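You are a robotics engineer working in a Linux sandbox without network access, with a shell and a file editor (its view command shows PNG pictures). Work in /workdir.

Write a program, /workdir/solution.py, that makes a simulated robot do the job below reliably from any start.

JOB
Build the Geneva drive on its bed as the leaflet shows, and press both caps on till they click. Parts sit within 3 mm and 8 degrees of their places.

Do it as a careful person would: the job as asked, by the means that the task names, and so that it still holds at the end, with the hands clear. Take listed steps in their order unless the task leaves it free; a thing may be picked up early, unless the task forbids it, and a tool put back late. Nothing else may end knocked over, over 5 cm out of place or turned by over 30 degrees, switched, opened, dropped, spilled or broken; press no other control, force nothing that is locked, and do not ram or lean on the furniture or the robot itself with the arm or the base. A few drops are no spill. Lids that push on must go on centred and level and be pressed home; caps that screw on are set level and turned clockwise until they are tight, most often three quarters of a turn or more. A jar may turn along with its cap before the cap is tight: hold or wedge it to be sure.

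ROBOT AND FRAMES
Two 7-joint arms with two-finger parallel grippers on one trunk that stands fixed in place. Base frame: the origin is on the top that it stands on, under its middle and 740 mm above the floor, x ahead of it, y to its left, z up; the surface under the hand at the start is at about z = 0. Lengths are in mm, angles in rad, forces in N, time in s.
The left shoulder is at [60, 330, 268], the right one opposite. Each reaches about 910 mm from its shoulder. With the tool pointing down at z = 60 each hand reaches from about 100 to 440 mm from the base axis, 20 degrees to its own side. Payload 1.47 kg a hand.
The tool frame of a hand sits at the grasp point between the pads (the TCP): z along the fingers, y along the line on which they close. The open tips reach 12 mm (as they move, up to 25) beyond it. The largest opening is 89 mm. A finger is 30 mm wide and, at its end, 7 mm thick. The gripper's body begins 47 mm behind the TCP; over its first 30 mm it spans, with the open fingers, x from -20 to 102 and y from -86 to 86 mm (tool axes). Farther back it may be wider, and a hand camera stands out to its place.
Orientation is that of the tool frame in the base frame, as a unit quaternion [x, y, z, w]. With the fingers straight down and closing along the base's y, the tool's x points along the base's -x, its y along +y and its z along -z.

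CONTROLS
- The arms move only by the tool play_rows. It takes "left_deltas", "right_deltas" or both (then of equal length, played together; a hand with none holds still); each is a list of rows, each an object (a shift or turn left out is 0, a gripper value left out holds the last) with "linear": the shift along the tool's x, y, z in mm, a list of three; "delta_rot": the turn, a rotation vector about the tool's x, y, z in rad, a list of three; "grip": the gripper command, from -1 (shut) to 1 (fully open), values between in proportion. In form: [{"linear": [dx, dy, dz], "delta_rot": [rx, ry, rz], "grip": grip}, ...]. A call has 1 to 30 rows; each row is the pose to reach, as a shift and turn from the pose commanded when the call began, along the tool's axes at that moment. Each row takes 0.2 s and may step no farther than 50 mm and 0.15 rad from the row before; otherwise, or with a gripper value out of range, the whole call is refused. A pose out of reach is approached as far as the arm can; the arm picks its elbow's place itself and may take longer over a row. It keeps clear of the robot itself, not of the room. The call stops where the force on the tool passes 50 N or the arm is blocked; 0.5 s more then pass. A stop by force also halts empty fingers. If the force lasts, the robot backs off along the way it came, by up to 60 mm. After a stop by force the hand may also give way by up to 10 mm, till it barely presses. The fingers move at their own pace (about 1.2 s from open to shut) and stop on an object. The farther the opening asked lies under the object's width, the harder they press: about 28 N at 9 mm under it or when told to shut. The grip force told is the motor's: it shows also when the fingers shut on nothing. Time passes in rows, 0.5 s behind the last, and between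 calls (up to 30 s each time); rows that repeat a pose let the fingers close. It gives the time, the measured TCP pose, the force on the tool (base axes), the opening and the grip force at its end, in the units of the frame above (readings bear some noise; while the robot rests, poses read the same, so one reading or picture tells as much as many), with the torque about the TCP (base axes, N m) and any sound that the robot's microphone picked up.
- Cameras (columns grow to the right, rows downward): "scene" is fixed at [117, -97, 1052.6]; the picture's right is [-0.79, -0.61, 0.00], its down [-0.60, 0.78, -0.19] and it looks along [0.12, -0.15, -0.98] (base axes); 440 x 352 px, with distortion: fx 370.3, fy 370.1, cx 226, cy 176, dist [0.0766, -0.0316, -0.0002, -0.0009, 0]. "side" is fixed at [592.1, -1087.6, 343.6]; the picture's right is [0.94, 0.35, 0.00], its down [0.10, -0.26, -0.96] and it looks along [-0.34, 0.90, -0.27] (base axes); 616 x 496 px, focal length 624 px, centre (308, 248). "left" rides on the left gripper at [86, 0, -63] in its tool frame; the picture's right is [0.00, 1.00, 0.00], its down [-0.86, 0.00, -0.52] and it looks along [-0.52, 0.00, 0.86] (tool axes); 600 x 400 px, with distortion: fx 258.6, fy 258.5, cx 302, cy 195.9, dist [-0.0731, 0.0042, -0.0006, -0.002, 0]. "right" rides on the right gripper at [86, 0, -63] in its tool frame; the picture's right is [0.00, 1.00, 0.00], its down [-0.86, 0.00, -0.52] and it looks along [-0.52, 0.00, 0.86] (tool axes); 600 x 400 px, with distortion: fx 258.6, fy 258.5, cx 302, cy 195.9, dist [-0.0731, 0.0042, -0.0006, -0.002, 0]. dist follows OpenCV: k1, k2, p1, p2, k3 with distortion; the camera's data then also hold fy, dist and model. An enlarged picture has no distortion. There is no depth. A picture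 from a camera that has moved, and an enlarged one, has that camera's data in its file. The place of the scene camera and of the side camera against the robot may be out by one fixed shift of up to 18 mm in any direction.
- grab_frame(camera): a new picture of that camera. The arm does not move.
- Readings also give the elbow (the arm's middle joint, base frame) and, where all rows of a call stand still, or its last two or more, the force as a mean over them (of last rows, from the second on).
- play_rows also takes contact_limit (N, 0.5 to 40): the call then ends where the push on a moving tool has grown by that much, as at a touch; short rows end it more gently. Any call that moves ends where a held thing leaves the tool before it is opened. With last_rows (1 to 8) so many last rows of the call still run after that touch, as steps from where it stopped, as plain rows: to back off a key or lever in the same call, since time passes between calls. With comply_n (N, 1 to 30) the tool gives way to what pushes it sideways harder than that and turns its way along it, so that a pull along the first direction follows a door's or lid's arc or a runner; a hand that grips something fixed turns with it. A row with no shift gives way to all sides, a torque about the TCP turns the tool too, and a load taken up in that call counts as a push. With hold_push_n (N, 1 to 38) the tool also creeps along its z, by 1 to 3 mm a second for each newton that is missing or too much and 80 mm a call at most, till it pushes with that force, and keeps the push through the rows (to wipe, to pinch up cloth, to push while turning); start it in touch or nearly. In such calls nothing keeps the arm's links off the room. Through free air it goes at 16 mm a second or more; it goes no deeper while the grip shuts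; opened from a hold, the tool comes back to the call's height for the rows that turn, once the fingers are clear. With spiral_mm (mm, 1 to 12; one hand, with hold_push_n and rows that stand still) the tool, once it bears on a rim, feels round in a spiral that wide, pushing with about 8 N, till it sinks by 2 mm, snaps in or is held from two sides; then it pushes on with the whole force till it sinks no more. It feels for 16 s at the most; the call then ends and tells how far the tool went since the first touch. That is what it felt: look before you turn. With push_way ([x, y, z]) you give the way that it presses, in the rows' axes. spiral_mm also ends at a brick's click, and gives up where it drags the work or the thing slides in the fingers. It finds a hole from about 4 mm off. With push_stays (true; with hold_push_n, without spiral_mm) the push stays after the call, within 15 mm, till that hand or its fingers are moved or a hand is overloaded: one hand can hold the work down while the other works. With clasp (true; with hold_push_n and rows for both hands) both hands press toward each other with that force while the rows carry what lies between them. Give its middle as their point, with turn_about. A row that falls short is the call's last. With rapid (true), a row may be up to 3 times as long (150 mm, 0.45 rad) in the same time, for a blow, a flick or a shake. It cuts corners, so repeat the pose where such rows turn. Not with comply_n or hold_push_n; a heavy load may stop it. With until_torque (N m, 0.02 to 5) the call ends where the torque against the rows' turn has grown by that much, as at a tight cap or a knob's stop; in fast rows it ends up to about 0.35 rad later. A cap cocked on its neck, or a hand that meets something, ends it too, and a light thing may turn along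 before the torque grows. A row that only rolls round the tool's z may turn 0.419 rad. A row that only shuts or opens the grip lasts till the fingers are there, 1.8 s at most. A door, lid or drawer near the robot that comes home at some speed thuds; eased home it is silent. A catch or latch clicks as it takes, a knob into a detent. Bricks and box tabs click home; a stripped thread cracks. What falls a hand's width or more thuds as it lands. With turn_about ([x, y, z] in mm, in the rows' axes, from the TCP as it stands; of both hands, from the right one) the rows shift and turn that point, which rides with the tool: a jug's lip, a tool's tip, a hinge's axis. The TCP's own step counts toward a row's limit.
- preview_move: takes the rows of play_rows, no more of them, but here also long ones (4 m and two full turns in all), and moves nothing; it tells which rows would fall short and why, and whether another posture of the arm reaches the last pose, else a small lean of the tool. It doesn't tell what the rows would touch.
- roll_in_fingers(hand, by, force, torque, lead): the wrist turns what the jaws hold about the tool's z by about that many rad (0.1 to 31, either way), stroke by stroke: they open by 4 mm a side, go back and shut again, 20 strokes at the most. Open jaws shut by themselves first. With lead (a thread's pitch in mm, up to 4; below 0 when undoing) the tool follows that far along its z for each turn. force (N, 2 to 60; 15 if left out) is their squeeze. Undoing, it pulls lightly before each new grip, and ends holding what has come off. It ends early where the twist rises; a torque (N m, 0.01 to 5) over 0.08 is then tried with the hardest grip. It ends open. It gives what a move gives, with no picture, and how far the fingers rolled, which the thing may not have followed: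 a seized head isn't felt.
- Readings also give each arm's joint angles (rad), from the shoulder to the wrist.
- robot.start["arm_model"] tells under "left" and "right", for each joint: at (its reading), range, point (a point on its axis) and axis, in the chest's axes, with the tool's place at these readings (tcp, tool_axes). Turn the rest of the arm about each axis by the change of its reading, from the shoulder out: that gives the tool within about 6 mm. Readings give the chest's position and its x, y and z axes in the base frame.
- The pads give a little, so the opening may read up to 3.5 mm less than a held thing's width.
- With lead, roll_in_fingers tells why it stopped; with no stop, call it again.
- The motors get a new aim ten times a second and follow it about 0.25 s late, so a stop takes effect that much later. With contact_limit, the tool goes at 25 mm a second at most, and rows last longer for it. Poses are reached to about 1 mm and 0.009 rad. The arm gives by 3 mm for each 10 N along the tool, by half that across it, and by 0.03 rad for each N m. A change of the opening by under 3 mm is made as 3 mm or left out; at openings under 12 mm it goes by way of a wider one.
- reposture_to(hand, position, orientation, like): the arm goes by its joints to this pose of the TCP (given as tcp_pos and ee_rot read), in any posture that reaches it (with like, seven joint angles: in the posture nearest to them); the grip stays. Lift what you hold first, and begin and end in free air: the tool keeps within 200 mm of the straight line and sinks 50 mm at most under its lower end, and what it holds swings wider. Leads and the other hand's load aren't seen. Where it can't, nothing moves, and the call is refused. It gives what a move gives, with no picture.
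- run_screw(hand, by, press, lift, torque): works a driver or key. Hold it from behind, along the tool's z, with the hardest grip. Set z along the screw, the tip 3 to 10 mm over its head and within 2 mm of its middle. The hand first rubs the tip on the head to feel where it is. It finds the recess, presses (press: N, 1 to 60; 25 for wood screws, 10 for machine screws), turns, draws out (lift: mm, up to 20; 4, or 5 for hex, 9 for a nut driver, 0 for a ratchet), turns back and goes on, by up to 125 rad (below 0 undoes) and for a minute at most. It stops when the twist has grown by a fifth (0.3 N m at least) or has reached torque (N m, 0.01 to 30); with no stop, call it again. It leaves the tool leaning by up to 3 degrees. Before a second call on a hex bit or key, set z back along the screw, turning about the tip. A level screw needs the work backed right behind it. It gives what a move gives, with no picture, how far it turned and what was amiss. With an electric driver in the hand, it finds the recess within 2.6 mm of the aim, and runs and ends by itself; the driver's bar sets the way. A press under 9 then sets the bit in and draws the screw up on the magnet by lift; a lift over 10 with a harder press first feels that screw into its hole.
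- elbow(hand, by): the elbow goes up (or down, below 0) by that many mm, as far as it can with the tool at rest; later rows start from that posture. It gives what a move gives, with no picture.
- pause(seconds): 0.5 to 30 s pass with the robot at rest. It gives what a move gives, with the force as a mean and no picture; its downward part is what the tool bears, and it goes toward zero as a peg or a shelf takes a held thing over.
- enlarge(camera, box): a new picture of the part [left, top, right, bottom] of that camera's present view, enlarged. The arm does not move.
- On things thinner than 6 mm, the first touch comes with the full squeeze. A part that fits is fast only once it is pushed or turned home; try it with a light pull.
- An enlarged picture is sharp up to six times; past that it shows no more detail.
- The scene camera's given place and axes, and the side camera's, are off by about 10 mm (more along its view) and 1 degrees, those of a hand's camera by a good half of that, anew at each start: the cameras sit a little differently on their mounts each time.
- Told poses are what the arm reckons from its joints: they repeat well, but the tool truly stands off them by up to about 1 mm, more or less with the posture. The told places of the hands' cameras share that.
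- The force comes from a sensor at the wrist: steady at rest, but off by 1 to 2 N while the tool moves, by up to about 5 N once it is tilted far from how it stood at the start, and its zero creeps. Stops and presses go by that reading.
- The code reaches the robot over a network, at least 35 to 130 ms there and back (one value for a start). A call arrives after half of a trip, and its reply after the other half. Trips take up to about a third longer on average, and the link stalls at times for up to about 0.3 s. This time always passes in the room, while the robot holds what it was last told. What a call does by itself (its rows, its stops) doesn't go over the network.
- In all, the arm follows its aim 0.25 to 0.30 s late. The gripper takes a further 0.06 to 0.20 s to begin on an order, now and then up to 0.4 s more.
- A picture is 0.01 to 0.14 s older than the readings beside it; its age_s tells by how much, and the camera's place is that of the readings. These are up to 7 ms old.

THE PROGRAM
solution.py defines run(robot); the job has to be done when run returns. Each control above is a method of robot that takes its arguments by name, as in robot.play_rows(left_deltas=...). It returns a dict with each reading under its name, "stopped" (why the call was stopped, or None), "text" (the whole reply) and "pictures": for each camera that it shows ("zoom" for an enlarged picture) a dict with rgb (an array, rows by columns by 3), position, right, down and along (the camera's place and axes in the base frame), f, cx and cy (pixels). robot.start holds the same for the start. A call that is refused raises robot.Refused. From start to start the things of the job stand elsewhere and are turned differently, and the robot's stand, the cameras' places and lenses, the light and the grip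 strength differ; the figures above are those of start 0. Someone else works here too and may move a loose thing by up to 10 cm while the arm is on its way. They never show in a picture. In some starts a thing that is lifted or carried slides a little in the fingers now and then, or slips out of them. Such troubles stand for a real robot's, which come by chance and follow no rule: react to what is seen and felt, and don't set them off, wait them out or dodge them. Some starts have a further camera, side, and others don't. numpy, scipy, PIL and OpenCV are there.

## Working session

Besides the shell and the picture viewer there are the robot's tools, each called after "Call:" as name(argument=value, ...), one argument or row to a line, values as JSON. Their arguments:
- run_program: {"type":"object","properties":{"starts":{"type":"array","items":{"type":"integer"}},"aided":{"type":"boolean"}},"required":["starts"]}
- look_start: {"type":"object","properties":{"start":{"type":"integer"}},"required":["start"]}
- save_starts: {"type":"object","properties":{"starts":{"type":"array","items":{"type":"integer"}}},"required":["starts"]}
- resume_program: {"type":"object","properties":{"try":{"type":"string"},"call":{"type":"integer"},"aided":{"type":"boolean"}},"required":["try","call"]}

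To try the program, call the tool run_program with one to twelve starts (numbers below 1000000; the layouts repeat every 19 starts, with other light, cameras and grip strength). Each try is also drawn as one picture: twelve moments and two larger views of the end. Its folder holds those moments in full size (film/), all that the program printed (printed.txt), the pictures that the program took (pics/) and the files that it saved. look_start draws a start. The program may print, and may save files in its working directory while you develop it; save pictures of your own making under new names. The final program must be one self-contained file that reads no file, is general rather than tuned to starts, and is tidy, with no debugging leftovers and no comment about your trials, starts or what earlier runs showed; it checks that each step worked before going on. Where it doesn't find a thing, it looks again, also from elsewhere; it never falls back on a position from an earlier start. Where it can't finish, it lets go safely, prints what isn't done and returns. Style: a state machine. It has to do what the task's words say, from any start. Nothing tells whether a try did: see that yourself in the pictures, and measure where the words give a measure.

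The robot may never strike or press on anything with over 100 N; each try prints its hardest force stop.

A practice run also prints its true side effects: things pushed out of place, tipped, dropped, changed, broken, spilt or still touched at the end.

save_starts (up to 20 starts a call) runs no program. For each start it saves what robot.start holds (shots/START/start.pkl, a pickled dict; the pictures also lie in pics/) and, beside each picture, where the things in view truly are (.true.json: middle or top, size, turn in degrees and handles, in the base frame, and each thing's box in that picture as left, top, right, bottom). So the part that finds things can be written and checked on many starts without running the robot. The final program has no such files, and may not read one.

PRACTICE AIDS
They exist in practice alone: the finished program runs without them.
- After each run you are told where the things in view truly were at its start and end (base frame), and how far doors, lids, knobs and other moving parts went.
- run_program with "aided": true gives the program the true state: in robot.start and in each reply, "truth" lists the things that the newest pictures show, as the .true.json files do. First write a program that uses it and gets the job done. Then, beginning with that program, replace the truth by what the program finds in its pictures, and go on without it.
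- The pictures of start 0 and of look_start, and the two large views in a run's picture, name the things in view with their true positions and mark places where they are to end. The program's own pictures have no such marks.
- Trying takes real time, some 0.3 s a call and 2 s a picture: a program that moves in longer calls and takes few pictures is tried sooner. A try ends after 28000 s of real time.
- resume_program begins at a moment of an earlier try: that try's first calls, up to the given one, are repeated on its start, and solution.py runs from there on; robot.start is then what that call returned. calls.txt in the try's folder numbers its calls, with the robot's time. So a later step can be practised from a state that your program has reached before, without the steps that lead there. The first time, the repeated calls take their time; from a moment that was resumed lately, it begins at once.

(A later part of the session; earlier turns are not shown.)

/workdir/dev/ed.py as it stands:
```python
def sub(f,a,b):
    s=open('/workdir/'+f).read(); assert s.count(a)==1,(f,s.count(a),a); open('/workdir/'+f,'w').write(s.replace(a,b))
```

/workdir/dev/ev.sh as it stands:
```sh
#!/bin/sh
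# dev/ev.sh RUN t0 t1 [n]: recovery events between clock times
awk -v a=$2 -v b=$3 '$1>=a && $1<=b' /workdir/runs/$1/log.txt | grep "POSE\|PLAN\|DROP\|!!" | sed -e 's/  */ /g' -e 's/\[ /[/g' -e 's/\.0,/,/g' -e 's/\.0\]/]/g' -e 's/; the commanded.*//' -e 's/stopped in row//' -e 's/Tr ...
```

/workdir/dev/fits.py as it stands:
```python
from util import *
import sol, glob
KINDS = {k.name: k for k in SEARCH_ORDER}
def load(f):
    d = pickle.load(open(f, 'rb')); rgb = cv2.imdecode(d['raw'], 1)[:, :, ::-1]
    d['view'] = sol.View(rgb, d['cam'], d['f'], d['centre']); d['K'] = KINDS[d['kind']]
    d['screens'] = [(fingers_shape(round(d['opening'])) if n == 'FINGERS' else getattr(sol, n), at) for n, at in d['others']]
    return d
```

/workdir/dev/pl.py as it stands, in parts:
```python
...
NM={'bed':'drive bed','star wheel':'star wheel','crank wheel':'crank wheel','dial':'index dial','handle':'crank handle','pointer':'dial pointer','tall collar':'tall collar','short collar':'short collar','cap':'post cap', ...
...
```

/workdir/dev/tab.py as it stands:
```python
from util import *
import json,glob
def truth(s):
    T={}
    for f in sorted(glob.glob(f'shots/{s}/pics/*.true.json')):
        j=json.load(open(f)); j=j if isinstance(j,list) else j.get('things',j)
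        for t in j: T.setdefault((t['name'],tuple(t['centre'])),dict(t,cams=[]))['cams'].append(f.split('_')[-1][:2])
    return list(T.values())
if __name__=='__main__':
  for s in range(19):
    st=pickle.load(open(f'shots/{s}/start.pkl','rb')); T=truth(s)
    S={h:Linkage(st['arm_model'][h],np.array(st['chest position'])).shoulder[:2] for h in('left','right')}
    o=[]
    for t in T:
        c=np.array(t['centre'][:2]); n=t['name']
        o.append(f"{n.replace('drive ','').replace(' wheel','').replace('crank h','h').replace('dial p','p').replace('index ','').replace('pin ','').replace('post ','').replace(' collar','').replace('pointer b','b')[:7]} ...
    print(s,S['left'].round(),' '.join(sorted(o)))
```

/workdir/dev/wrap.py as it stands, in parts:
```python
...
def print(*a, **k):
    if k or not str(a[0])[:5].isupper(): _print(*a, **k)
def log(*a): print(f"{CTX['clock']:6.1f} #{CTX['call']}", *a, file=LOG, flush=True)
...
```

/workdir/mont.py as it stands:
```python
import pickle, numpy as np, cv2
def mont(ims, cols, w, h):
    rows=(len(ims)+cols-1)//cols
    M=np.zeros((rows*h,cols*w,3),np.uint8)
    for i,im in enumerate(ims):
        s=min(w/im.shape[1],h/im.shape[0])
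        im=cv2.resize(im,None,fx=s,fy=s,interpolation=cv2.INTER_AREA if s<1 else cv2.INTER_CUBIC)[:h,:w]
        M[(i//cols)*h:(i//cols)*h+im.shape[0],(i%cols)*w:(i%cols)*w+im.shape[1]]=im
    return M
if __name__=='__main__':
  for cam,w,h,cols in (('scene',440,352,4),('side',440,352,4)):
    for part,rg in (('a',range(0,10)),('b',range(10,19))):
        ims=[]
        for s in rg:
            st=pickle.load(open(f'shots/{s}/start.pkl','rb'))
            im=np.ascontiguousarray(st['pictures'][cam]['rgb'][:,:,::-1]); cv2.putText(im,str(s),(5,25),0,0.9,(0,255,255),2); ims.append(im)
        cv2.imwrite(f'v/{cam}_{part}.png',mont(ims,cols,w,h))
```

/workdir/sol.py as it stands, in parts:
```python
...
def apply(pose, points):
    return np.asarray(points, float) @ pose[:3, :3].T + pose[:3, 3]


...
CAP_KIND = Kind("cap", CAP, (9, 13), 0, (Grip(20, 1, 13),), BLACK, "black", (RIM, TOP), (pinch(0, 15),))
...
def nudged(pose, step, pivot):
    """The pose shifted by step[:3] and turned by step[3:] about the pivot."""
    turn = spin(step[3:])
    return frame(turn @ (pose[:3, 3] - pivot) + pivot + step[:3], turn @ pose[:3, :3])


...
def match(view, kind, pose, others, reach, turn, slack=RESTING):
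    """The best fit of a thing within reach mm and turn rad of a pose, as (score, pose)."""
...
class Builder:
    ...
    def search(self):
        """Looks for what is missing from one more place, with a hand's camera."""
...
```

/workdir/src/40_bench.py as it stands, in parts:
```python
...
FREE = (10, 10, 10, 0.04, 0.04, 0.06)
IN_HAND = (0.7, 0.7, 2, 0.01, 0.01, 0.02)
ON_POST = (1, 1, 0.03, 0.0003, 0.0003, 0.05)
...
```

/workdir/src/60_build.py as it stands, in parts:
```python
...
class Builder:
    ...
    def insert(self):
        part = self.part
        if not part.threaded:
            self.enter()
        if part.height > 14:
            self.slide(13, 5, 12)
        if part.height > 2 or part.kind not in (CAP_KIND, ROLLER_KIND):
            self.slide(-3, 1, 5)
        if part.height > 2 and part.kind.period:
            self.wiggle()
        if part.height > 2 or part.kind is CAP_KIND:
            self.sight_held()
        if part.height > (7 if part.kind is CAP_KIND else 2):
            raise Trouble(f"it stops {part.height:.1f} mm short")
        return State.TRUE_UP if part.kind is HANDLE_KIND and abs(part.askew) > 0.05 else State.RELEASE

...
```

View /workdir/v/m.jpg

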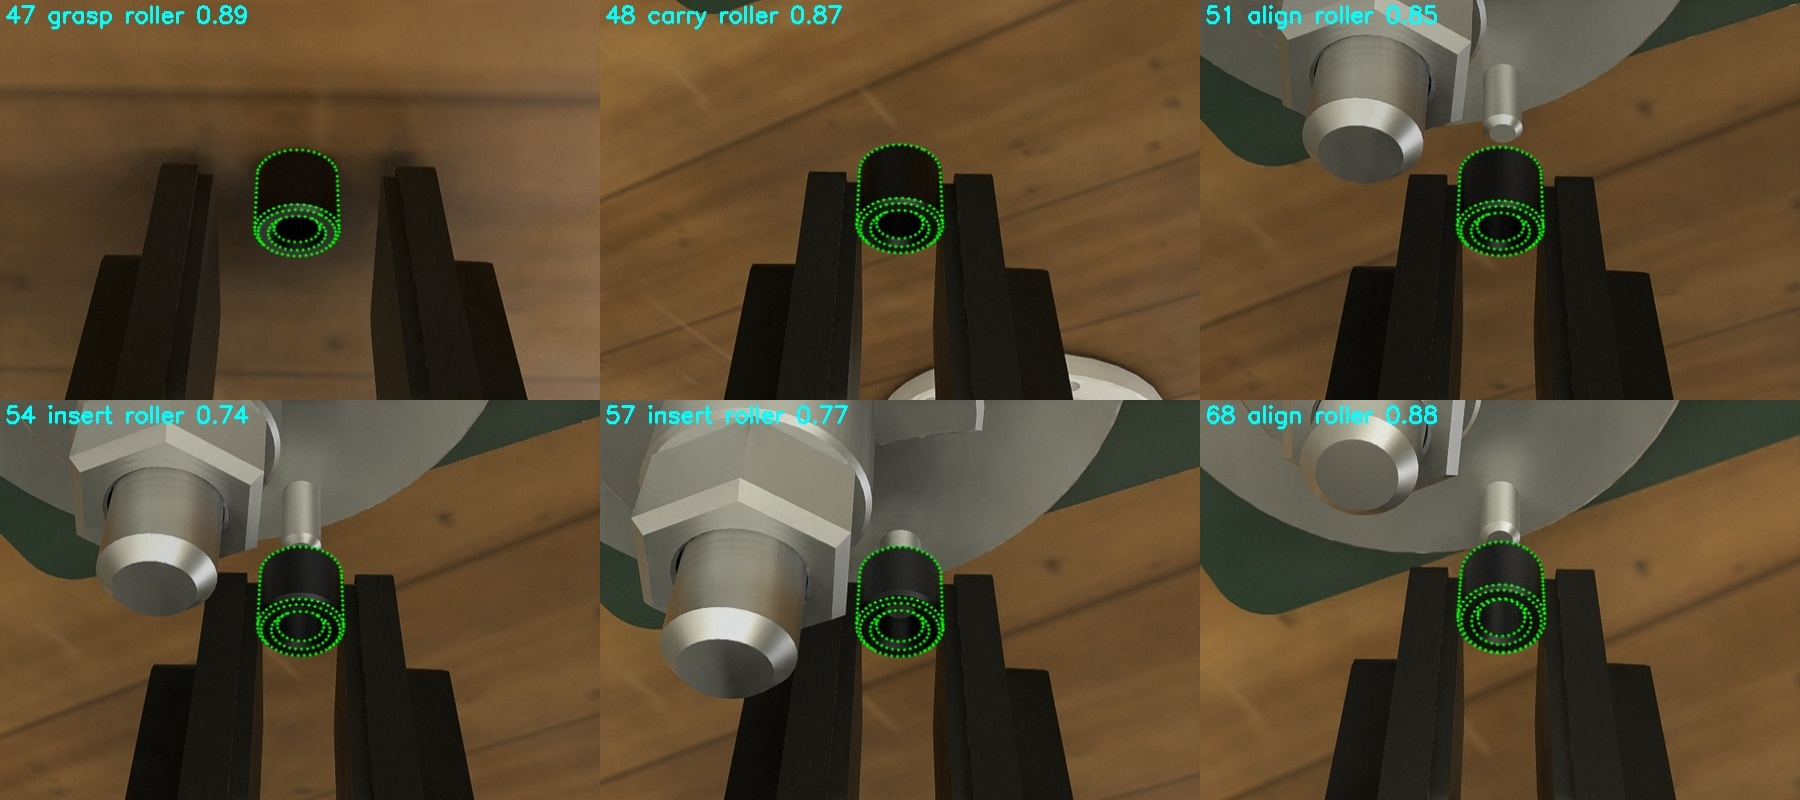

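```bash
cd /workdir; cat > dev/st.py <<'E'
import sys,glob,re,numpy as np,collections
np.set_printoptions(precision=1,suppress=True,linewidth=200)
tries=collections.defaultdict(list); tilts=[]; slides=[]
for f in sorted(sum((glob.glob(f'runs/{p}_*/log.txt') for p in sys.argv[1:]),[])):
    state=kind=''; n=0
    for l in open(f):
        m=re.match(r'\s*([\d.]+) #\d+ ([A-Z_]+) ?([a-z ]*)',l)
        if m and m[2] not in('END','GUARD'):
            if state=='INSERT': tries[kind].append(n)
            state,kind,n=m[2],m[3].strip(),0; continue
        if state=='INSERT' and re.search(r"'contact_limit': (8|15)}",l): n+=1
        m=re.search(r'fit(\d+) ([a-z ]+) ([\d.]+) moved \[(.*?)\] \[(.*?)\] err \[(.*?)\] \S+ tilt (\d+)',l)
        if m and m[2]==kind and state in('CARRY','ALIGN','INSERT'):
            mv=np.array(m[4].split(),float)
            if int(m[7])>2: tilts.append(f"{f[5:-8]}:{m[1]} {state[:3]} {kind[:5]} {m[3]} t{m[7]}")
            if np.linalg.norm(mv)>1.8: slides.append(f"{f[5:-8]}:{m[1]} {state[:3]} {kind[:5]} {mv} t{m[7]}")
for k,v in tries.items(): print(k,dict(sorted(collections.Counter(v).items())))
print('; '.join(tilts).replace('_start',':')); print(); print(len(slides),'; '.join(slides[-30:]).replace('_start',':'))
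E
python3 dev/st.py 021 022 029
```

```text
short collar {1: 30}
tall collar {1: 27, 2: 2, 3: 1}
crank wheel {1: 29, 2: 1}
roller {1: 26, 2: 5, 4: 1}
star wheel {1: 30}
handle {1: 30}
dial {1: 27, 2: 2, 4: 1}
pointer {0: 7, 1: 20, 2: 5, 4: 3}
cap {1: 55, 8: 4}
021:12:106 INS cap 0.65 t3; 021:12:113 INS cap 0.69 t5; 021:5:94 INS cap 0.56 t7; 021:5:100 CAR cap 0.66 t180; 021:5:102 ALI cap 0.66 t179; 021:5:104 INS cap 0.68 t180; 021:5:106 INS cap 0.67 t180; 021:5:108 INS cap 0.66 t180; 021:5:110 INS cap 0.66 t179; 021:5:112 INS cap 0.65 t179; 021:5:114 INS cap 0.66 t179; 021:5:116 INS cap 0.66 t178; 021:5:118 INS cap 0.65 t180; 021:5:120 CAR cap 0.70 t179; 021:5:122 ALI cap 0.71 t179; 021:5:124 INS cap 0.67 t180; 021:5:126 INS cap 0.66 t180; 021:5:128 INS cap 0.66 t180; 021:5:130 INS cap 0.65 t178; 021:5:132 INS cap 0.66 t178; 021:5:134 INS cap 0.65 t177; 021:5:136 INS cap 0.65 t177; 021:5:138 INS cap 0.64 t180; 021:5:140 CAR cap 0.69 t179; 021:5:142 ALI cap 0.68 t179; 021:5:144 INS cap 0.66 t180; 021:5:146 INS cap 0.63 t180; 021:5:148 INS cap 0.65 t180; 021:5:150 INS cap 0.64 t178; 021:5:152 INS cap 0.66 t177; 021:5:154 INS cap 0.64 t177; 021:5:156 INS cap 0.66 t177; 021:5:158 INS cap 0.62 t179; 021:5:160 CAR cap 0.67 t176; 021:5:162 CAR cap 0.67 t176; 021:5:164 ALI cap 0.61 t177; 021:5:166 INS cap 0.68 t177; 021:5:168 INS cap 0.66 t177; 021:5:170 INS cap 0.66 t177; 021:5:172 INS cap 0.67 t177; 021:5:174 INS cap 0.64 t177; 021:5:176 INS cap 0.65 t177; 021:5:178 INS cap 0.68 t177; 021:5:180 INS cap 0.67 t180; 021:5:182 CAR cap 0.69 t179; 021:5:184 CAR cap 0.69 t179; 021:6:98 INS cap 0.58 t5; 021:9:93 INS cap 0.62 t8; 021:9:100 INS cap 0.55 t9; 022:14:16 CAR short 0.76 t179; 022:14:18 ALI short 0.75 t179; 022:14:76 INS dial 0.71 t5; 022:14:79 INS dial 0.70 t3; 022:14:82 INS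 dial 0.73 t5; 022:17:88 ALI point 0.78 t3; 022:5:105 INS cap 0.76 t4; 029:100:85 INS dial 0.80 t3; 029:100:107 INS cap 0.88 t3; 029:103:44 CAR short 0.90 t180; 029:103:46 ALI short 0.89 t179; 029:104:54 INS rolle 0.74 t7; 029:104:57 INS rolle 0.77 t8; 029:104:58 CAR rolle 0.74 t7; 029:104:61 ALI rolle 0.74 t5; 029:104:64 INS rolle 0.78 t6; 029:104:65 CAR rolle 0.86 t4; 029:104:74 INS rolle 0.77 t3; 029:104:77 INS rolle 0.81 t7; 029:104:127 INS cap 0.86 t3; 029:105:105 INS cap 0.84 t4; 029:108:39 CAR tall  0.92 t180; 029:108:41 ALI tall  0.93 t180; 029:108:110 INS cap 0.74 t6

14 021:10:80 ALI point [ 0.1  0.3 -2.7] t1; 021:11:77 CAR point [0.7 0.8 1.7] t1; 022:0:14 CAR short [ 0.2  0.4 -1.8] t0; 022:0:22 CAR tall  [ 0.1  0.1 -2. ] t1; 022:1:51 INS star  [ 0.9 -0.1 -4.1] t0; 022:17:21 CAR tall  [ 0.6 -0.4 -2.4] t0; 022:17:56 CAR star  [ 0.3 -0.3  1.9] t0; 022:17:75 CAR dial [ 0.5 -0.3 -2.3] t0; 022:17:88 ALI point [ 0.6 -0.1 -3.5] t3; 022:7:87 CAR cap [ 0.8  0.3 -1.6] t2; 029:101:25 CAR short [ 0.7 -0.5 -2.1] t0; 029:103:77 CAR crank [ 0.2  0.5 -3.9] t0; 029:104:85 CAR star  [ 1.1  0.3 -3.6] t1; 029:108:68 CAR star  [ 0.4  0.1 -3.5] t0
```

```bash
cd /workdir; cat dev/reg.py; cat dev/util.py | head -40
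```

```text
# regression of match over stored fits: python3 dev/reg.py 'glob' [kinds,comma] [states]
from fits import *
import sys, multiprocessing as mp, collections
from pl import NM
cv2.setNumThreads(1)
def one(f):
    d=pickle.load(open(f,'rb'))
    if d['state'] in('examine','calibrate','survey') or (KS and d['kind'] not in KS) or (not KS and d['kind']=='bed'): return
    d=load(f); K=d['K']; T=[t for t in d['truth'] if t['name']==NM[K.name]]
    if not T: return
    t=min(T,key=lambda t:norm(apply(d['pose'],K.shape.middle)-t['centre']))
    if norm(apply(d['pose'],K.shape.middle)-t['centre'])>8 or t['tilt']>20: good=False
    else: good=True
    sc,p=sol.match(d['view'],K,d['start'],d['screens'],*d['args'],**d['kw'])
    return f,K.name,d['state'],good,sc,apply(p,K.shape.middle)-t['centre'],apply(d['pose'],K.shape.middle)-t['centre']
KS=sys.argv[2].split(',') if len(sys.argv)>2 else None
if __name__=='__main__':
    R=[r for r in mp.Pool(2).map(one,sorted(glob.glob(f'runs/{sys.argv[1]}/fit*.pkl')),8) if r]
    pickle.dump(R,open('v/reg.pkl','wb'))
    G=collections.defaultdict(list)
    for r in R: G[r[1],r[3]].append(r)
    for (k,good),rs in sorted(G.items()):
        s=np.array([r[4] for r in rs]); e=np.array([r[5] for r in rs]); o=np.array([r[6] for r in rs])
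        if good: print(f'{k:13s} n {len(rs):3d} score min {s.min():.2f} p5 {np.percentile(s,5):.2f} med {np.median(s):.2f} | xy rms {np.sqrt((e[:,:2]**2).sum(1).mean()):.2f} ({np.sqrt((o[:,:2]**2).sum(1).mean()):.2f}) max {norm(e[:,:2],axis=1).max():.1f} ({norm(o[:,:2],axis=1).max():.1f}) | z rms {e[:,2].std():.2f} ({o[:,2].std():.2f}) max {abs(e[:,2]).max():.1f} ({abs(o[:,2]).max():.1f})', min(rs,key=lambda r:r[4])[0][5:-4], min(rs,key=lambda r:r[4])[2])
        else: print(f'{k:13s} WRONG n {len(rs)} score max {s.max():.2f} med {np.median(s):.2f}')
import sys; sys.path.insert(0,'/workdir')
import pickle, cv2, numpy as np, time
from sol import *
from mont import mont
np.set_printoptions(precision=2, suppress=True, linewidth=200)
def mkview(z):
    U,_,Vt=np.linalg.svd(np.array([z['right'],z['down'],z['along']]).T)
    return View(z['rgb'],frame(z['position'],U@Vt),z['f'],(z['cx'],z['cy']))
def draw(v,items,k=1,others=()):
    im=cv2.resize(np.ascontiguousarray(v.rgb[:,:,::-1]),None,fx=k,fy=k,interpolation=cv2.INTER_CUBIC)
    for sh,pose in items:
        _,px,_=v.edges(sh,pose,4,[o for o in list(items)+list(others) if o[1] is not pose])
        for p in px: cv2.circle(im,tuple(np.round(((p+.5)*k-.5)*16).astype(int)),12,(0,255,0) if sh is not BED else (255,0,255),-1,cv2.LINE_AA,4)
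    return im
SH={'drive bed':BED,'short collar':SHORT_COLLAR,'tall collar':TALL_COLLAR,'crank wheel':CRANK,'pin roller':ROLLER,'star wheel':STAR,'crank handle':HANDLE,'index dial':DIAL,'dial pointer':POINTER,'post cap':CAP,'pointer block':BLOCK}
def truepose(t,sh=None):
    sh=sh or SH[t['name']]; p=flat(0,0,0,np.radians(t['yaw']))
    p[:3,3]=np.array(t['centre'])-p[:3,:3]@sh.middle; p[2,3]=t['foot_top_z'][0]; return p
```

```bash
cd /workdir; cat > dev/ih.py <<'E'
# in-hand tilt regression
from fits import *
import sys, multiprocessing as mp, collections
from pl import NM
cv2.setNumThreads(1)
tilt=lambda p:np.degrees(np.arccos(abs(p[2,2]).clip(0,1)))
def one(f):
    d=pickle.load(open(f,'rb'))
    if len(d['args'])<3 or tuple(d['args'][2])[:3]!=(0.7,0.7,2) or d['args'][2][5]!=0.02: return
    d=load(f); K=d['K']; T=[t for t in d['truth'] if t['name']==NM[K.name]]
    if not T: return
    t=min(T,key=lambda t:norm(apply(d['pose'],K.shape.middle)-t['centre'])); tt=min(t['tilt'],180-t['tilt'])
    if tt>20 or tilt(d['start'])>3 or (tt<2 and hash(f)%3): return
    out=[]
    for sl,steps in ((0.01,[0]),(0.04,[0]),(0.02,[0,-.07,.07,-.14,.14])):
        c=apply(d['start'],K.shape.middle)
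        fits=[(sc-0.3*abs(a),p) for a in steps for sc,p in [sol.match(d['view'],K,nudged(d['start'],np.r_[0,0,0,a*d['tool'][:3,1]],c),d['screens'],5,0,(0.7,0.7,2,sl,sl,0.02))]]
        out.append(tilt(max(fits,key=lambda x:x[0])[1]))
    return f,K.name,tt,out
if __name__=='__main__':
    R=[r for r in mp.Pool(2).map(one,sorted(glob.glob(f'runs/{sys.argv[1]}/fit*.pkl')),8) if r]
    G=collections.defaultdict(list)
    for r in R: G[r[1],r[2]>2].append(r)
    for (k,big),rs in sorted(G.items()):
        e=np.array([np.array(r[3])-r[2] for r in rs]); print(k,big,len(rs),'rms',np.sqrt((e**2).mean(0)),'max',abs(e).max(0))
E
time python3 dev/ih.py '02[129]_*'
```

```text
Traceback (most recent call last):
  File "/workdir/dev/ih.py", line 2, in <module>
    from fits import *
  File "/workdir/dev/fits.py", line 3, in <module>
    KINDS = {k.name: k for k in SEARCH_ORDER}
             ^^^^^^
AttributeError: 'set' object has no attribute 'name'

real	0m0.636s
user	0m0.535s
sys	0m0.133s
```

```bash
cd /workdir; sed -i 's/for k in SEARCH_ORDER}/for ks in SEARCH_ORDER for k in ks}/' dev/fits.py; time python3 dev/ih.py '02[129]_*'
```

```text
cap False 66 rms [0.63 0.65 0.65] max [3.86 4.06 4.02]
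cap True 26 rms [2.41 2.2  1.08] max [5.81 5.36 3.52]
crank wheel False 15 rms [0.39 0.39 0.39] max [0.77 0.76 0.76]
dial False 23 rms [0.37 0.37 0.37] max [0.76 0.75 0.75]
dial True 4 rms [0.26 0.26 0.26] max [0.36 0.39 0.38]
handle False 23 rms [0.25 0.26 0.73] max [0.51 0.51 2.31]
pointer False 23 rms [0.9  0.91 1.12] max [1.9  1.87 2.58]
pointer True 1 rms [0.64 0.9  0.9 ] max [0.64 0.9  0.9 ]
roller False 29 rms [1.57 1.61 1.59] max [1.95 2.05 1.97]
roller True 8 rms [4.32 1.15 1.76] max [5.92 1.64 3.99]
short collar False 18 rms [0.59 0.6  0.61] max [0.83 0.84 0.83]
star wheel False 17 rms [0.33 0.33 0.33] max [0.51 0.51 0.52]
tall collar False 20 rms [0.73 0.73 0.73] max [1.   1.01 1.02]
real	1m46.578s
user	3m21.742s
sys	0m2.370s
```

```bash
cd /workdir; cat > /tmp/e.py <<'E'
import sys; sys.path.insert(0,'/workdir/dev')
from ed import sub
sub('src/40_bench.py','IN_HAND = (0.7, 0.7, 2, 0.01, 0.01, 0.02)','IN_HAND = (0.7, 0.7, 2, 0.04, 0.04, 0.02)')
sub('src/60_build.py','if part.height > (7 if part.kind is CAP_KIND else 2):','if part.height > (2 if part.kind.period else 7):')
E
python3 /tmp/e.py; ./dbuild.sh; rm -rf src_033; cp -r src src_033; cat > dev/sum.sh <<'E'
#!/bin/sh
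# dev/sum.sh RUN : events of all starts of a run
cd /workdir; for d in runs/$1_*; do echo "== ${d##*start} $(tail -1 $d/printed.txt | cut -c1-50)"; dev/ev.sh ${d#runs/} 0 9000 ${2:-14} | sed 's/(\(left\|right\) hand): the held thing left the tool/SLIP/'; done
E
chmod +x dev/sum.sh; df -h /workdir | tail -1
```

```text
/dev/vda        252G  8.4G   73G  11% /
```

Call:
run_program(
  starts=[109,112,113,114,115,116,117,118,128,123,121,120],
  aided=true,
)

```text
start 109: the program ran to its end; ended at 581 s after 437 calls; force stops 0; side effects: none; picture: runs/033_start109/film.png
truly, at the start (base frame, mm): drive bed middle [330.0, -370.0, 38.0], turned 120.0 degrees; short collar middle [266.0, 134.0, 4.0], turned -169.0 degrees; tall collar middle [561.0, -151.0, 9.0], turned 132.0 degrees; crank wheel middle [-40.0, -214.0, 22.0], turned -51.0 degrees; pin roller middle [326.0, -20.0, 5.0], turned 95.0 degrees; star wheel middle [505.0, -270.0, 17.0], turned -52.0 degrees; crank handle middle [111.0, -17.0, 20.0], turned 168.0 degrees; index dial middle [409.0, -45.0, 5.0], turned 119.0 degrees; dial pointer middle [212.0, 60.0, 33.0], turned -65.0 degrees; post cap middle [261.0, -166.0, 8.0], turned -128.0 degrees; post cap middle [478.0, -449.0, 8.0], turned 127.0 degrees; leaflet middle [518.0, 98.0, 133.0], turned -48.0 degrees; pointer block middle [212.0, 61.0, 11.0], turned -65.0 degrees
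truly, at the end (base frame, mm): drive bed middle [330.0, -370.0, 38.0], turned 120.0 degrees; short collar middle [356.0, -416.0, 19.0], turned 99.0 degrees; tall collar middle [321.0, -355.0, 24.0], turned 92.0 degrees; crank wheel middle [356.0, -416.0, 45.0], turned -60.0 degrees; pin roller middle [373.0, -446.0, 36.0], turned -10.0 degrees; star wheel middle [321.0, -355.0, 49.0], turned -61.0 degrees; crank handle middle [363.0, -427.0, 76.0], turned -60.0 degrees; index dial middle [321.0, -354.0, 61.0], turned 119.0 degrees; dial pointer middle [295.0, -310.0, 41.0], turned 120.0 degrees; post cap middle [356.0, -415.0, 74.0], turned 158.0 degrees; post cap middle [321.0, -355.0, 74.0], turned 150.0 degrees
The Geneva drive is built.

start 112: the program ran to its end; ended at 622 s after 500 calls; force stops 0; side effects: none; picture: runs/033_start112/film.png
truly, at the start (base frame, mm): drive bed middle [494.0, -196.0, 38.0], turned -11.0 degrees; short collar middle [435.0, 21.0, 4.0], turned 84.0 degrees; tall collar middle [455.0, 159.0, 9.0], turned -11.0 degrees; crank wheel middle [253.0, 54.0, 22.0], turned -107.0 degrees; pin roller middle [350.0, 61.0, 5.0], turned 32.0 degrees; star wheel middle [810.0, 41.0, 17.0], turned 92.0 degrees; crank handle middle [190.0, 163.0, 20.0], turned -97.0 degrees; index dial middle [535.0, -1.0, 5.0], turned 55.0 degrees; dial pointer middle [380.0, 134.0, 34.0], turned 4.0 degrees; post cap middle [562.0, 155.0, 8.0], turned -174.0 degrees; post cap middle [693.0, -144.0, 8.0], turned 128.0 degrees; pointer block middle [378.0, 134.0, 11.0], turned 4.0 degrees; leaflet middle [605.0, 324.0, 133.0], turned 4.0 degrees
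truly, at the end (base frame, mm): drive bed middle [494.0, -196.0, 38.0], turned -11.0 degrees; short collar middle [442.0, -186.0, 19.0], turned 60.0 degrees; tall collar middle [511.0, -199.0, 24.0], turned -23.0 degrees; crank wheel middle [442.0, -186.0, 45.0], turned 166.0 degrees; pin roller middle [408.0, -178.0, 36.0], turned -31.0 degrees; star wheel middle [511.0, -200.0, 49.0], turned 49.0 degrees; crank handle middle [429.0, -183.0, 76.0], turned 166.0 degrees; index dial middle [512.0, -200.0, 61.0], turned 49.0 degrees; dial pointer middle [562.0, -209.0, 41.0], turned -11.0 degrees; post cap middle [511.0, -199.0, 74.0], turned 163.0 degrees; post cap middle [442.0, -186.0, 74.0], turned 121.0 degrees
The Geneva drive is built.

start 113: the program ran to its end; ended at 587 s after 443 calls; force stops 0; side effects: none; picture: runs/033_start113/film.png
truly, at the start (base frame, mm): drive bed middle [400.0, 5.0, 38.0], turned 0.0 degrees; short collar middle [423.0, 104.0, 4.0], turned 113.0 degrees; tall collar middle [388.0, -164.0, 9.0], turned 96.0 degrees; crank wheel middle [175.0, 34.0, 22.0], turned 60.0 degrees; pin roller middle [346.0, -94.0, 5.0], turned 175.0 degrees; star wheel middle [602.0, 112.0, 17.0], turned 100.0 degrees; crank handle middle [364.0, -244.0, 20.0], turned 88.0 degrees; index dial middle [423.0, 196.0, 5.0], turned 94.0 degrees; dial pointer middle [328.0, 181.0, 34.0], turned -21.0 degrees; post cap middle [696.0, -30.0, 8.0], turned -65.0 degrees; post cap middle [581.0, -81.0, 8.0], turned 78.0 degrees; leaflet middle [433.0, 346.0, 133.0], turned -2.0 degrees; pointer block middle [327.0, 181.0, 11.0], turned -21.0 degrees
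truly, at the end (base frame, mm): drive bed middle [400.0, 5.0, 38.0], turned 0.0 degrees; short collar middle [348.0, 5.0, 19.0], turned 119.0 degrees; tall collar middle [418.0, 5.0, 24.0], turned 106.0 degrees; crank wheel middle [348.0, 5.0, 45.0], turned 180.0 degrees; pin roller middle [313.0, 5.0, 36.0], turned -122.0 degrees; star wheel middle [418.0, 5.0, 49.0], turned 61.0 degrees; crank handle middle [334.0, 5.0, 76.0], turned 180.0 degrees; index dial middle [418.0, 6.0, 61.0], turned -179.0 degrees; dial pointer middle [470.0, 5.0, 41.0], turned 0.0 degrees; post cap middle [418.0, 5.0, 74.0], turned -28.0 degrees; post cap middle [348.0, 5.0, 74.0], turned 98.0 degrees
The Geneva drive is built.

start 114: the program ran to its end; ended at 658 s after 501 calls; force stops 0; side effects: none; picture: runs/033_start114/film.png
truly, at the start (base frame, mm): drive bed middle [322.0, -333.0, 38.0], turned -125.0 degrees; short collar middle [166.0, 140.0, 4.0], turned 165.0 degrees; tall collar middle [447.0, -77.0, 9.0], turned -101.0 degrees; crank wheel middle [173.0, -5.0, 22.0], turned -137.0 degrees; pin roller middle [291.0, -170.0, 5.0], turned 36.0 degrees; star wheel middle [564.0, -427.0, 17.0], turned -37.0 degrees; crank handle middle [103.0, -174.0, 20.0], turned -180.0 degrees; index dial middle [454.0, -214.0, 5.0], turned 61.0 degrees; dial pointer middle [339.0, 2.0, 33.0], turned -29.0 degrees; post cap middle [541.0, -214.0, 8.0], turned -89.0 degrees; post cap middle [454.0, -599.0, 8.0], turned -78.0 degrees; leaflet middle [588.0, 12.0, 133.0], turned -46.0 degrees; pointer block middle [337.0, 3.0, 11.0], turned -29.0 degrees
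truly, at the end (base frame, mm): drive bed middle [322.0, -333.0, 38.0], turned -125.0 degrees; short collar middle [352.0, -291.0, 19.0], turned 117.0 degrees; tall collar middle [312.0, -348.0, 24.0], turned -91.0 degrees; crank wheel middle [352.0, -290.0, 45.0], turned 55.0 degrees; pin roller middle [372.0, -262.0, 36.0], turned -92.0 degrees; star wheel middle [312.0, -348.0, 49.0], turned -6.0 degrees; crank handle middle [360.0, -279.0, 76.0], turned 55.0 degrees; index dial middle [312.0, -348.0, 61.0], turned 54.0 degrees; dial pointer middle [283.0, -391.0, 41.0], turned -128.0 degrees; post cap middle [352.0, -291.0, 74.0], turned -65.0 degrees; post cap middle [312.0, -348.0, 74.0], turned 97.0 degrees
The Geneva drive is built.

start 115: the program ran to its end; ended at 561 s after 420 calls; force stops 0; side effects: none; picture: runs/033_start115/film.png
truly, at the start (base frame, mm): drive bed middle [369.0, -357.0, 38.0], turned 49.0 degrees; short collar middle [56.0, -104.0, 4.0], turned 52.0 degrees; tall collar middle [559.0, -546.0, 9.0], turned -110.0 degrees; crank wheel middle [280.0, -97.0, 22.0], turned 94.0 degrees; pin roller middle [224.0, -314.0, 5.0], turned 168.0 degrees; star wheel middle [620.0, -368.0, 17.0], turned 125.0 degrees; crank handle middle [307.0, -226.0, 20.0], turned -29.0 degrees; index dial middle [404.0, -557.0, 5.0], turned -57.0 degrees; dial pointer middle [326.0, 17.0, 34.0], turned -40.0 degrees; post cap middle [504.0, -475.0, 8.0], turned 97.0 degrees; post cap middle [444.0, -458.0, 8.0], turned -12.0 degrees; leaflet middle [534.0, 46.0, 133.0], turned -48.0 degrees; pointer block middle [325.0, 18.0, 11.0], turned -40.0 degrees
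truly, at the end (base frame, mm): drive bed middle [369.0, -357.0, 38.0], turned 49.0 degrees; short collar middle [336.0, -396.0, 19.0], turned 22.0 degrees; tall collar middle [381.0, -343.0, 24.0], turned -90.0 degrees; crank wheel middle [336.0, -396.0, 45.0], turned -130.0 degrees; pin roller middle [313.0, -423.0, 36.0], turned -167.0 degrees; star wheel middle [381.0, -343.0, 49.0], turned 110.0 degrees; crank handle middle [327.0, -407.0, 76.0], turned -130.0 degrees; index dial middle [382.0, -343.0, 61.0], turned -10.0 degrees; dial pointer middle [415.0, -304.0, 41.0], turned 49.0 degrees; post cap middle [336.0, -396.0, 74.0], turned 144.0 degrees; post cap middle [381.0, -343.0, 74.0], turned 6.0 degrees
The Geneva drive is built.

start 116: the program ran to its end; ended at 530 s after 404 calls; force stops 0; side effects: none; picture: runs/033_start116/film.png
truly, at the start (base frame, mm): drive bed middle [330.0, -248.0, 38.0], turned 129.0 degrees; short collar middle [158.0, -332.0, 4.0], turned -101.0 degrees; tall collar middle [540.0, -550.0, 9.0], turned 115.0 degrees; crank wheel middle [124.0, 183.0, 22.0], turned 121.0 degrees; pin roller middle [223.0, -104.0, 5.0], turned 69.0 degrees; star wheel middle [594.0, -340.0, 17.0], turned -160.0 degrees; crank handle middle [166.0, -90.0, 20.0], turned 28.0 degrees; index dial middle [581.0, -175.0, 5.0], turned -44.0 degrees; dial pointer middle [434.0, -41.0, 34.0], turned -22.0 degrees; post cap middle [521.0, -437.0, 8.0], turned -168.0 degrees; post cap middle [385.0, -438.0, 8.0], turned 22.0 degrees; pointer block middle [433.0, -40.0, 11.0], turned -22.0 degrees; leaflet middle [567.0, 63.0, 133.0], turned -47.0 degrees
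truly, at the end (base frame, mm): drive bed middle [330.0, -248.0, 38.0], turned 129.0 degrees; short collar middle [363.0, -288.0, 19.0], turned -65.0 degrees; tall collar middle [319.0, -234.0, 24.0], turned 154.0 degrees; crank wheel middle [363.0, -288.0, 45.0], turned -51.0 degrees; pin roller middle [385.0, -316.0, 36.0], turned 9.0 degrees; star wheel middle [320.0, -234.0, 49.0], turned -111.0 degrees; crank handle middle [372.0, -299.0, 76.0], turned -51.0 degrees; index dial middle [320.0, -234.0, 61.0], turned -51.0 degrees; dial pointer middle [287.0, -193.0, 41.0], turned 129.0 degrees; post cap middle [319.0, -234.0, 74.0], turned -130.0 degrees; post cap middle [363.0, -288.0, 74.0], turned -3.0 degrees
The Geneva drive is built.

start 117: the program ran to its end; ended at 483 s after 379 calls; force stops 0; side effects: none; picture: runs/033_start117/film.png
truly, at the start (base frame, mm): drive bed middle [357.0, -209.0, 38.0], turned -45.0 degrees; short collar middle [238.0, 141.0, 4.0], turned 98.0 degrees; tall collar middle [237.0, -307.0, 9.0], turned -94.0 degrees; crank wheel middle [100.0, -154.0, 22.0], turned -145.0 degrees; star wheel middle [530.0, -321.0, 17.0], turned -45.0 degrees; crank handle middle [191.0, -234.0, 20.0], turned -23.0 degrees; index dial middle [254.0, -18.0, 5.0], turned -128.0 degrees; dial pointer middle [356.0, -3.0, 33.0], turned -30.0 degrees; post cap middle [411.0, -91.0, 8.0], turned -1.0 degrees; post cap middle [415.0, -537.0, 8.0], turned 176.0 degrees; leaflet middle [584.0, 12.0, 133.0], turned -40.0 degrees; pointer block middle [355.0, -2.0, 11.0], turned -30.0 degrees
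truly, at the end (base frame, mm): drive bed middle [357.0, -209.0, 38.0], turned -45.0 degrees; short collar middle [321.0, -172.0, 19.0], turned 42.0 degrees; tall collar middle [370.0, -221.0, 24.0], turned -83.0 degrees; crank wheel middle [320.0, -172.0, 45.0], turned 135.0 degrees; star wheel middle [370.0, -221.0, 49.0], turned -45.0 degrees; crank handle middle [311.0, -163.0, 76.0], turned 135.0 degrees; index dial middle [370.0, -221.0, 61.0], turned -165.0 degrees; dial pointer middle [406.0, -258.0, 41.0], turned -45.0 degrees; post cap middle [320.0, -172.0, 74.0], turned -62.0 degrees; post cap middle [370.0, -221.0, 74.0], turned -135.0 degrees
The Geneva drive is built.

start 118: the program ran to its end; ended at 539 s after 422 calls; force stops 0; side effects: none; picture: runs/033_start118/film.png
truly, at the start (base frame, mm): drive bed middle [389.0, 35.0, 38.0], turned 3.0 degrees; short collar middle [712.0, -32.0, 4.0], turned 43.0 degrees; tall collar middle [591.0, -142.0, 9.0], turned 58.0 degrees; crank wheel middle [71.0, 138.0, 22.0], turned 38.0 degrees; pin roller middle [226.0, 135.0, 5.0], turned -139.0 degrees; star wheel middle [811.0, 16.0, 17.0], turned 88.0 degrees; crank handle middle [371.0, -133.0, 20.0], turned -131.0 degrees; index dial middle [557.0, 86.0, 5.0], turned 159.0 degrees; dial pointer middle [372.0, 167.0, 34.0], turned 17.0 degrees; post cap middle [675.0, -100.0, 8.0], turned -154.0 degrees; post cap middle [691.0, 53.0, 8.0], turned 132.0 degrees; pointer block middle [370.0, 166.0, 11.0], turned 17.0 degrees; leaflet middle [572.0, 329.0, 133.0], turned 0.0 degrees
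truly, at the end (base frame, mm): drive bed middle [389.0, 35.0, 38.0], turned 3.0 degrees; short collar middle [338.0, 32.0, 19.0], turned 107.0 degrees; tall collar middle [408.0, 35.0, 24.0], turned 32.0 degrees; crank wheel middle [338.0, 32.0, 45.0], turned -177.0 degrees; pin roller middle [303.0, 30.0, 36.0], turned -100.0 degrees; star wheel middle [407.0, 35.0, 49.0], turned 123.0 degrees; crank handle middle [323.0, 31.0, 76.0], turned -177.0 degrees; index dial middle [408.0, 35.0, 61.0], turned 123.0 degrees; dial pointer middle [459.0, 38.0, 41.0], turned 2.0 degrees; post cap middle [337.0, 32.0, 74.0], turned -120.0 degrees; post cap middle [407.0, 35.0, 74.0], turned 118.0 degrees
The Geneva drive is built.

start 128: the program ran to its end; ended at 1688 s after 1153 calls; force stops 0; side effects: none; picture: runs/033_start128/film.png
truly, at the start (base frame, mm): drive bed middle [330.0, -370.0, 38.0], turned 120.0 degrees; short collar middle [266.0, 134.0, 4.0], turned -169.0 degrees; tall collar middle [561.0, -151.0, 9.0], turned 132.0 degrees; crank wheel middle [-40.0, -214.0, 22.0], turned -51.0 degrees; pin roller middle [326.0, -20.0, 5.0], turned 95.0 degrees; star wheel middle [505.0, -270.0, 17.0], turned -52.0 degrees; crank handle middle [111.0, -17.0, 20.0], turned 168.0 degrees; index dial middle [409.0, -45.0, 5.0], turned 119.0 degrees; dial pointer middle [212.0, 60.0, 33.0], turned -65.0 degrees; post cap middle [261.0, -166.0, 8.0], turned -128.0 degrees; post cap middle [478.0, -449.0, 8.0], turned 127.0 degrees; leaflet middle [518.0, 98.0, 133.0], turned -48.0 degrees; pointer block middle [212.0, 61.0, 11.0], turned -65.0 degrees
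truly, at the end (base frame, mm): drive bed middle [330.0, -370.0, 38.0], turned 120.0 degrees; short collar middle [356.0, -416.0, 19.0], turned 102.0 degrees; tall collar middle [321.0, -355.0, 24.0], turned 132.0 degrees; crank wheel middle [-44.0, -157.0, 21.0], turned 101.0 degrees; pin roller middle [326.0, -20.0, 5.0], turned 95.0 degrees; star wheel middle [505.0, -270.0, 17.0], turned -52.0 degrees; crank handle middle [111.0, -17.0, 20.0], turned 168.0 degrees; index dial middle [409.0, -45.0, 5.0], turned 119.0 degrees; dial pointer middle [212.0, 60.0, 33.0], turned -65.0 degrees; post cap middle [261.0, -166.0, 8.0], turned -128.0 degrees; post cap middle [478.0, -449.0, 8.0], turned 127.0 degrees
Not fitted: crank wheel, roller, star wheel, handle, dial, pointer, cap, cap

start 123: the program ran to its end; ended at 588 s after 455 calls; force stops 0; side effects: none; picture: runs/033_start123/film.png
truly, at the start (base frame, mm): drive bed middle [395.0, -155.0, 38.0], turned 38.0 degrees; short collar middle [260.0, -127.0, 4.0], turned 120.0 degrees; tall collar middle [597.0, -317.0, 9.0], turned 60.0 degrees; crank wheel middle [144.0, -83.0, 22.0], turned 101.0 degrees; pin roller middle [232.0, -226.0, 5.0], turned -89.0 degrees; star wheel middle [308.0, -394.0, 17.0], turned 65.0 degrees; crank handle middle [90.0, 115.0, 20.0], turned 73.0 degrees; index dial middle [513.0, -370.0, 5.0], turned 47.0 degrees; dial pointer middle [270.0, 20.0, 34.0], turned -33.0 degrees; post cap middle [433.0, -352.0, 8.0], turned -154.0 degrees; post cap middle [607.0, -483.0, 8.0], turned -145.0 degrees; leaflet middle [523.0, 46.0, 133.0], turned -46.0 degrees; pointer block middle [269.0, 21.0, 11.0], turned -33.0 degrees
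truly, at the end (base frame, mm): drive bed middle [395.0, -155.0, 38.0], turned 38.0 degrees; short collar middle [354.0, -187.0, 19.0], turned 107.0 degrees; tall collar middle [410.0, -144.0, 24.0], turned 81.0 degrees; crank wheel middle [354.0, -187.0, 45.0], turned -141.0 degrees; pin roller middle [327.0, -209.0, 36.0], turned -103.0 degrees; star wheel middle [409.0, -144.0, 49.0], turned 98.0 degrees; crank handle middle [344.0, -195.0, 76.0], turned -141.0 degrees; index dial middle [409.0, -144.0, 61.0], turned 98.0 degrees; dial pointer middle [450.0, -112.0, 41.0], turned 38.0 degrees; post cap middle [354.0, -187.0, 74.0], turned -131.0 degrees; post cap middle [409.0, -144.0, 74.0], turned -98.0 degrees
The Geneva drive is built.

start 121: the program ran to its end; ended at 2058 s after 1541 calls; force stops 0; side effects: gd cap1 on the floor; picture: runs/033_start121/film.png
truly, at the start (base frame, mm): drive bed middle [488.0, -67.0, 38.0], turned 91.0 degrees; short collar middle [620.0, 90.0, 4.0], turned -168.0 degrees; tall collar middle [704.0, 50.0, 9.0], turned -107.0 degrees; crank wheel middle [228.0, -1.0, 22.0], turned -63.0 degrees; pin roller middle [363.0, -144.0, 5.0], turned -53.0 degrees; star wheel middle [858.0, 10.0, 17.0], turned -21.0 degrees; crank handle middle [478.0, -307.0, 20.0], turned -41.0 degrees; index dial middle [699.0, -88.0, 5.0], turned -49.0 degrees; dial pointer middle [358.0, 82.0, 34.0], turned 1.0 degrees; post cap middle [822.0, -248.0, 8.0], turned -103.0 degrees; post cap middle [597.0, -88.0, 8.0], turned -56.0 degrees; pointer block middle [356.0, 82.0, 11.0], turned 1.0 degrees; leaflet middle [571.0, 258.0, 133.0], turned -2.0 degrees
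truly, at the end (base frame, mm): drive bed middle [488.0, -67.0, 38.0], turned 91.0 degrees; short collar middle [489.0, -119.0, 19.0], turned -173.0 degrees; tall collar middle [487.0, -49.0, 24.0], turned -58.0 degrees; crank wheel middle [489.0, -119.0, 45.0], turned -90.0 degrees; pin roller middle [489.0, -154.0, 36.0], turned 10.0 degrees; star wheel middle [487.0, -49.0, 49.0], turned 31.0 degrees; crank handle middle [489.0, -133.0, 76.0], turned -90.0 degrees; index dial middle [487.0, -50.0, 61.0], turned -28.0 degrees; dial pointer middle [486.0, 2.0, 41.0], turned 91.0 degrees; post cap middle [822.0, -248.0, 8.0], turned -103.0 degrees; post cap middle [281.0, -484.0, -730.0], turned -73.0 degrees
Not fitted: cap, cap

start 120: the program ran to its end; ended at 466 s after 383 calls; force stops 0; side effects: none; picture: runs/033_start120/film.png
truly, at the start (base frame, mm): drive bed middle [244.0, -219.0, 38.0], turned -134.0 degrees; short collar middle [407.0, -116.0, 4.0], turned 63.0 degrees; tall collar middle [369.0, -81.0, 9.0], turned 114.0 degrees; crank wheel middle [176.0, 81.0, 22.0], turned -144.0 degrees; pin roller middle [253.0, -62.0, 5.0], turned 45.0 degrees; star wheel middle [508.0, -319.0, 17.0], turned 52.0 degrees; crank handle middle [102.0, -110.0, 20.0], turned 147.0 degrees; index dial middle [332.0, -428.0, 5.0], turned 52.0 degrees; dial pointer middle [318.0, -16.0, 34.0], turned -40.0 degrees; post cap middle [455.0, -527.0, 8.0], turned 133.0 degrees; post cap middle [458.0, -93.0, 8.0], turned 44.0 degrees; leaflet middle [592.0, 1.0, 133.0], turned -47.0 degrees; pointer block middle [317.0, -15.0, 11.0], turned -40.0 degrees
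truly, at the end (base frame, mm): drive bed middle [244.0, -219.0, 38.0], turned -134.0 degrees; short collar middle [280.0, -182.0, 19.0], turned 100.0 degrees; tall collar middle [231.0, -232.0, 24.0], turned 148.0 degrees; crank wheel middle [280.0, -182.0, 45.0], turned 46.0 degrees; pin roller middle [304.0, -157.0, 36.0], turned 35.0 degrees; star wheel middle [231.0, -232.0, 49.0], turned 106.0 degrees; crank handle middle [289.0, -172.0, 76.0], turned 46.0 degrees; index dial middle [231.0, -232.0, 61.0], turned 106.0 degrees; dial pointer middle [195.0, -269.0, 41.0], turned -134.0 degrees; post cap middle [231.0, -232.0, 74.0], turned -166.0 degrees; post cap middle [280.0, -182.0, 74.0], turned 79.0 degrees
The Geneva drive is built.
```

```bash
cd /workdir; dev/sum.sh 033 9
```

```text
== 109 The Geneva drive is built.
 167 #126 POSE29 tall collar 0.77 at [639 -180 8.5] tilt 0 true [([640, -181, 9], 0)]
== 112 The Geneva drive is built.
 159 #126 POSE30 tall collar 0.79 at [479 112 8.5] tilt 0 true [([479, 113, 9], 0)]
 185 #137 !!  6 SLIP
 208 #160 POSE36 tall collar 0.78 at [479 112 8.5] tilt 0 true [([479, 114, 9], 0)]
== 113 The Geneva drive is built.
 462 #363 POSE105 cap 0.84 at [682 -123 7.5] tilt 0 true [([683, -124, 8], 0), ([348, 5, 74], 0)]
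== 114 The Geneva drive is built.
 235 #183 POSE48 roller 0.77 at [239 -200 5. ] tilt 0 true [([240, -201, 5], 0)]
 504 #392 !!  6 SLIP
 524 #412 POSE111 cap 0.75 at [355 -530 9.9] tilt 90 true [([352, -291, 74], 0), ([355, -530, 10], 90)]
 524 #412 PLAN  8 end tilt 63 part 19
 590 #454 POSE118 cap 0.85 at [177 111 7.5] tilt 0 true [([352, -291, 74], 0), ([177, 112, 8], 0)]
== 115 The Geneva drive is built.
 295 #225 !!  7 SLIP
 321 #248 POSE66 handle 0.75 at [255. -197 20. ] tilt 0 true [([254, -197, 20], 0)]
== 116 The Geneva drive is built.
 108 #86 POSE18 short collar 0.70 at [145 -383 4. ] tilt 0 true [([146, -383, 4], 0)]
== 117 The Geneva drive is built.
== 118 The Geneva drive is built.
 146 #109 !!  6 SLIP
 166 #130 POSE30 tall collar 0.76 at [590 -131 8.5] tilt 0 true [([591, -131, 9], 0)]
== 120 The Geneva drive is built.
== 121 Not fitted: cap, cap
 131 #94 POSE18 short collar 0.76 at [624 7 4. ] tilt 0 true [([624, 7, 4], 0)]
 461 #346 !!  8 SLIP
 483 #367 POSE104 cap 0.72 at [564 -103 7.5] tilt 180 true [([822, -248, 8], 0), ([565, -103, 8], 180)]
 483 #367 PLAN  7 end tilt 63 part 110
 550 #409 POSE111 cap 0.77 at [434 -311 9.9] tilt 90 true [([822, -248, 8], 0), ([435, -312, 10], 90)]
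 550 #409 PLAN  6 end tilt 63 part 27
 581 #422 !!  11 SLIP
 607 #445 POSE117 cap 0.47 at [490 -119 61.2] tilt 180 true [([822, -248, 8], 0), ([281, -484, -730], 90)]
 640 #465 POSE121 cap 0.18 at [634 -439 35.7] tilt 67 true [([822, -248, 8], 0), ([281, -484, -730], 90)]
== 123 The Geneva drive is built.
 94 #71 !!  7 SLIP
 115 #92 POSE18 short collar 0.77 at [262 -124 4. ] tilt 0 true [([262, -125, 4], 0)]
 494 #386 !!  4 SLIP
 516 #407 POSE111 cap 0.83 at [548 -551 7.5] tilt 0 true [([354, -187, 74], 0), ([547, -552, 8], 0)]
== 128 Not fitted: crank wheel, roller, star wheel, handl
 143 #106 !!  7 SLIP
 170 #130 POSE29 tall collar 0.79 at [555 -147 8.5] tilt 0 true [([556, -147, 9], 0)]
 244 #174 !!  11 SLIP
 268 #195 POSE43 crank wheel 0.34 at [-39 -181 46.4] tilt 45 true [([-44, -157, 21], 135)]
 423 #298 !! it is nowhere to be seen
 478 #334 POSE57 crank wheel 0.37 at [-39 -181 46.4] tilt 45 true [([-44, -157, 21], 135)]
 525 #356 POSE61 crank wheel 0.06 at [-4 -106 109.4] tilt 55 true [([-44, -157, 21], 135)]
 634 #431 POSE70 crank wheel 0.33 at [-39 -181 46.4] tilt 45 true [([-44, -157, 21], 135)]
 786 #535 !! it is nowhere to be seen
```

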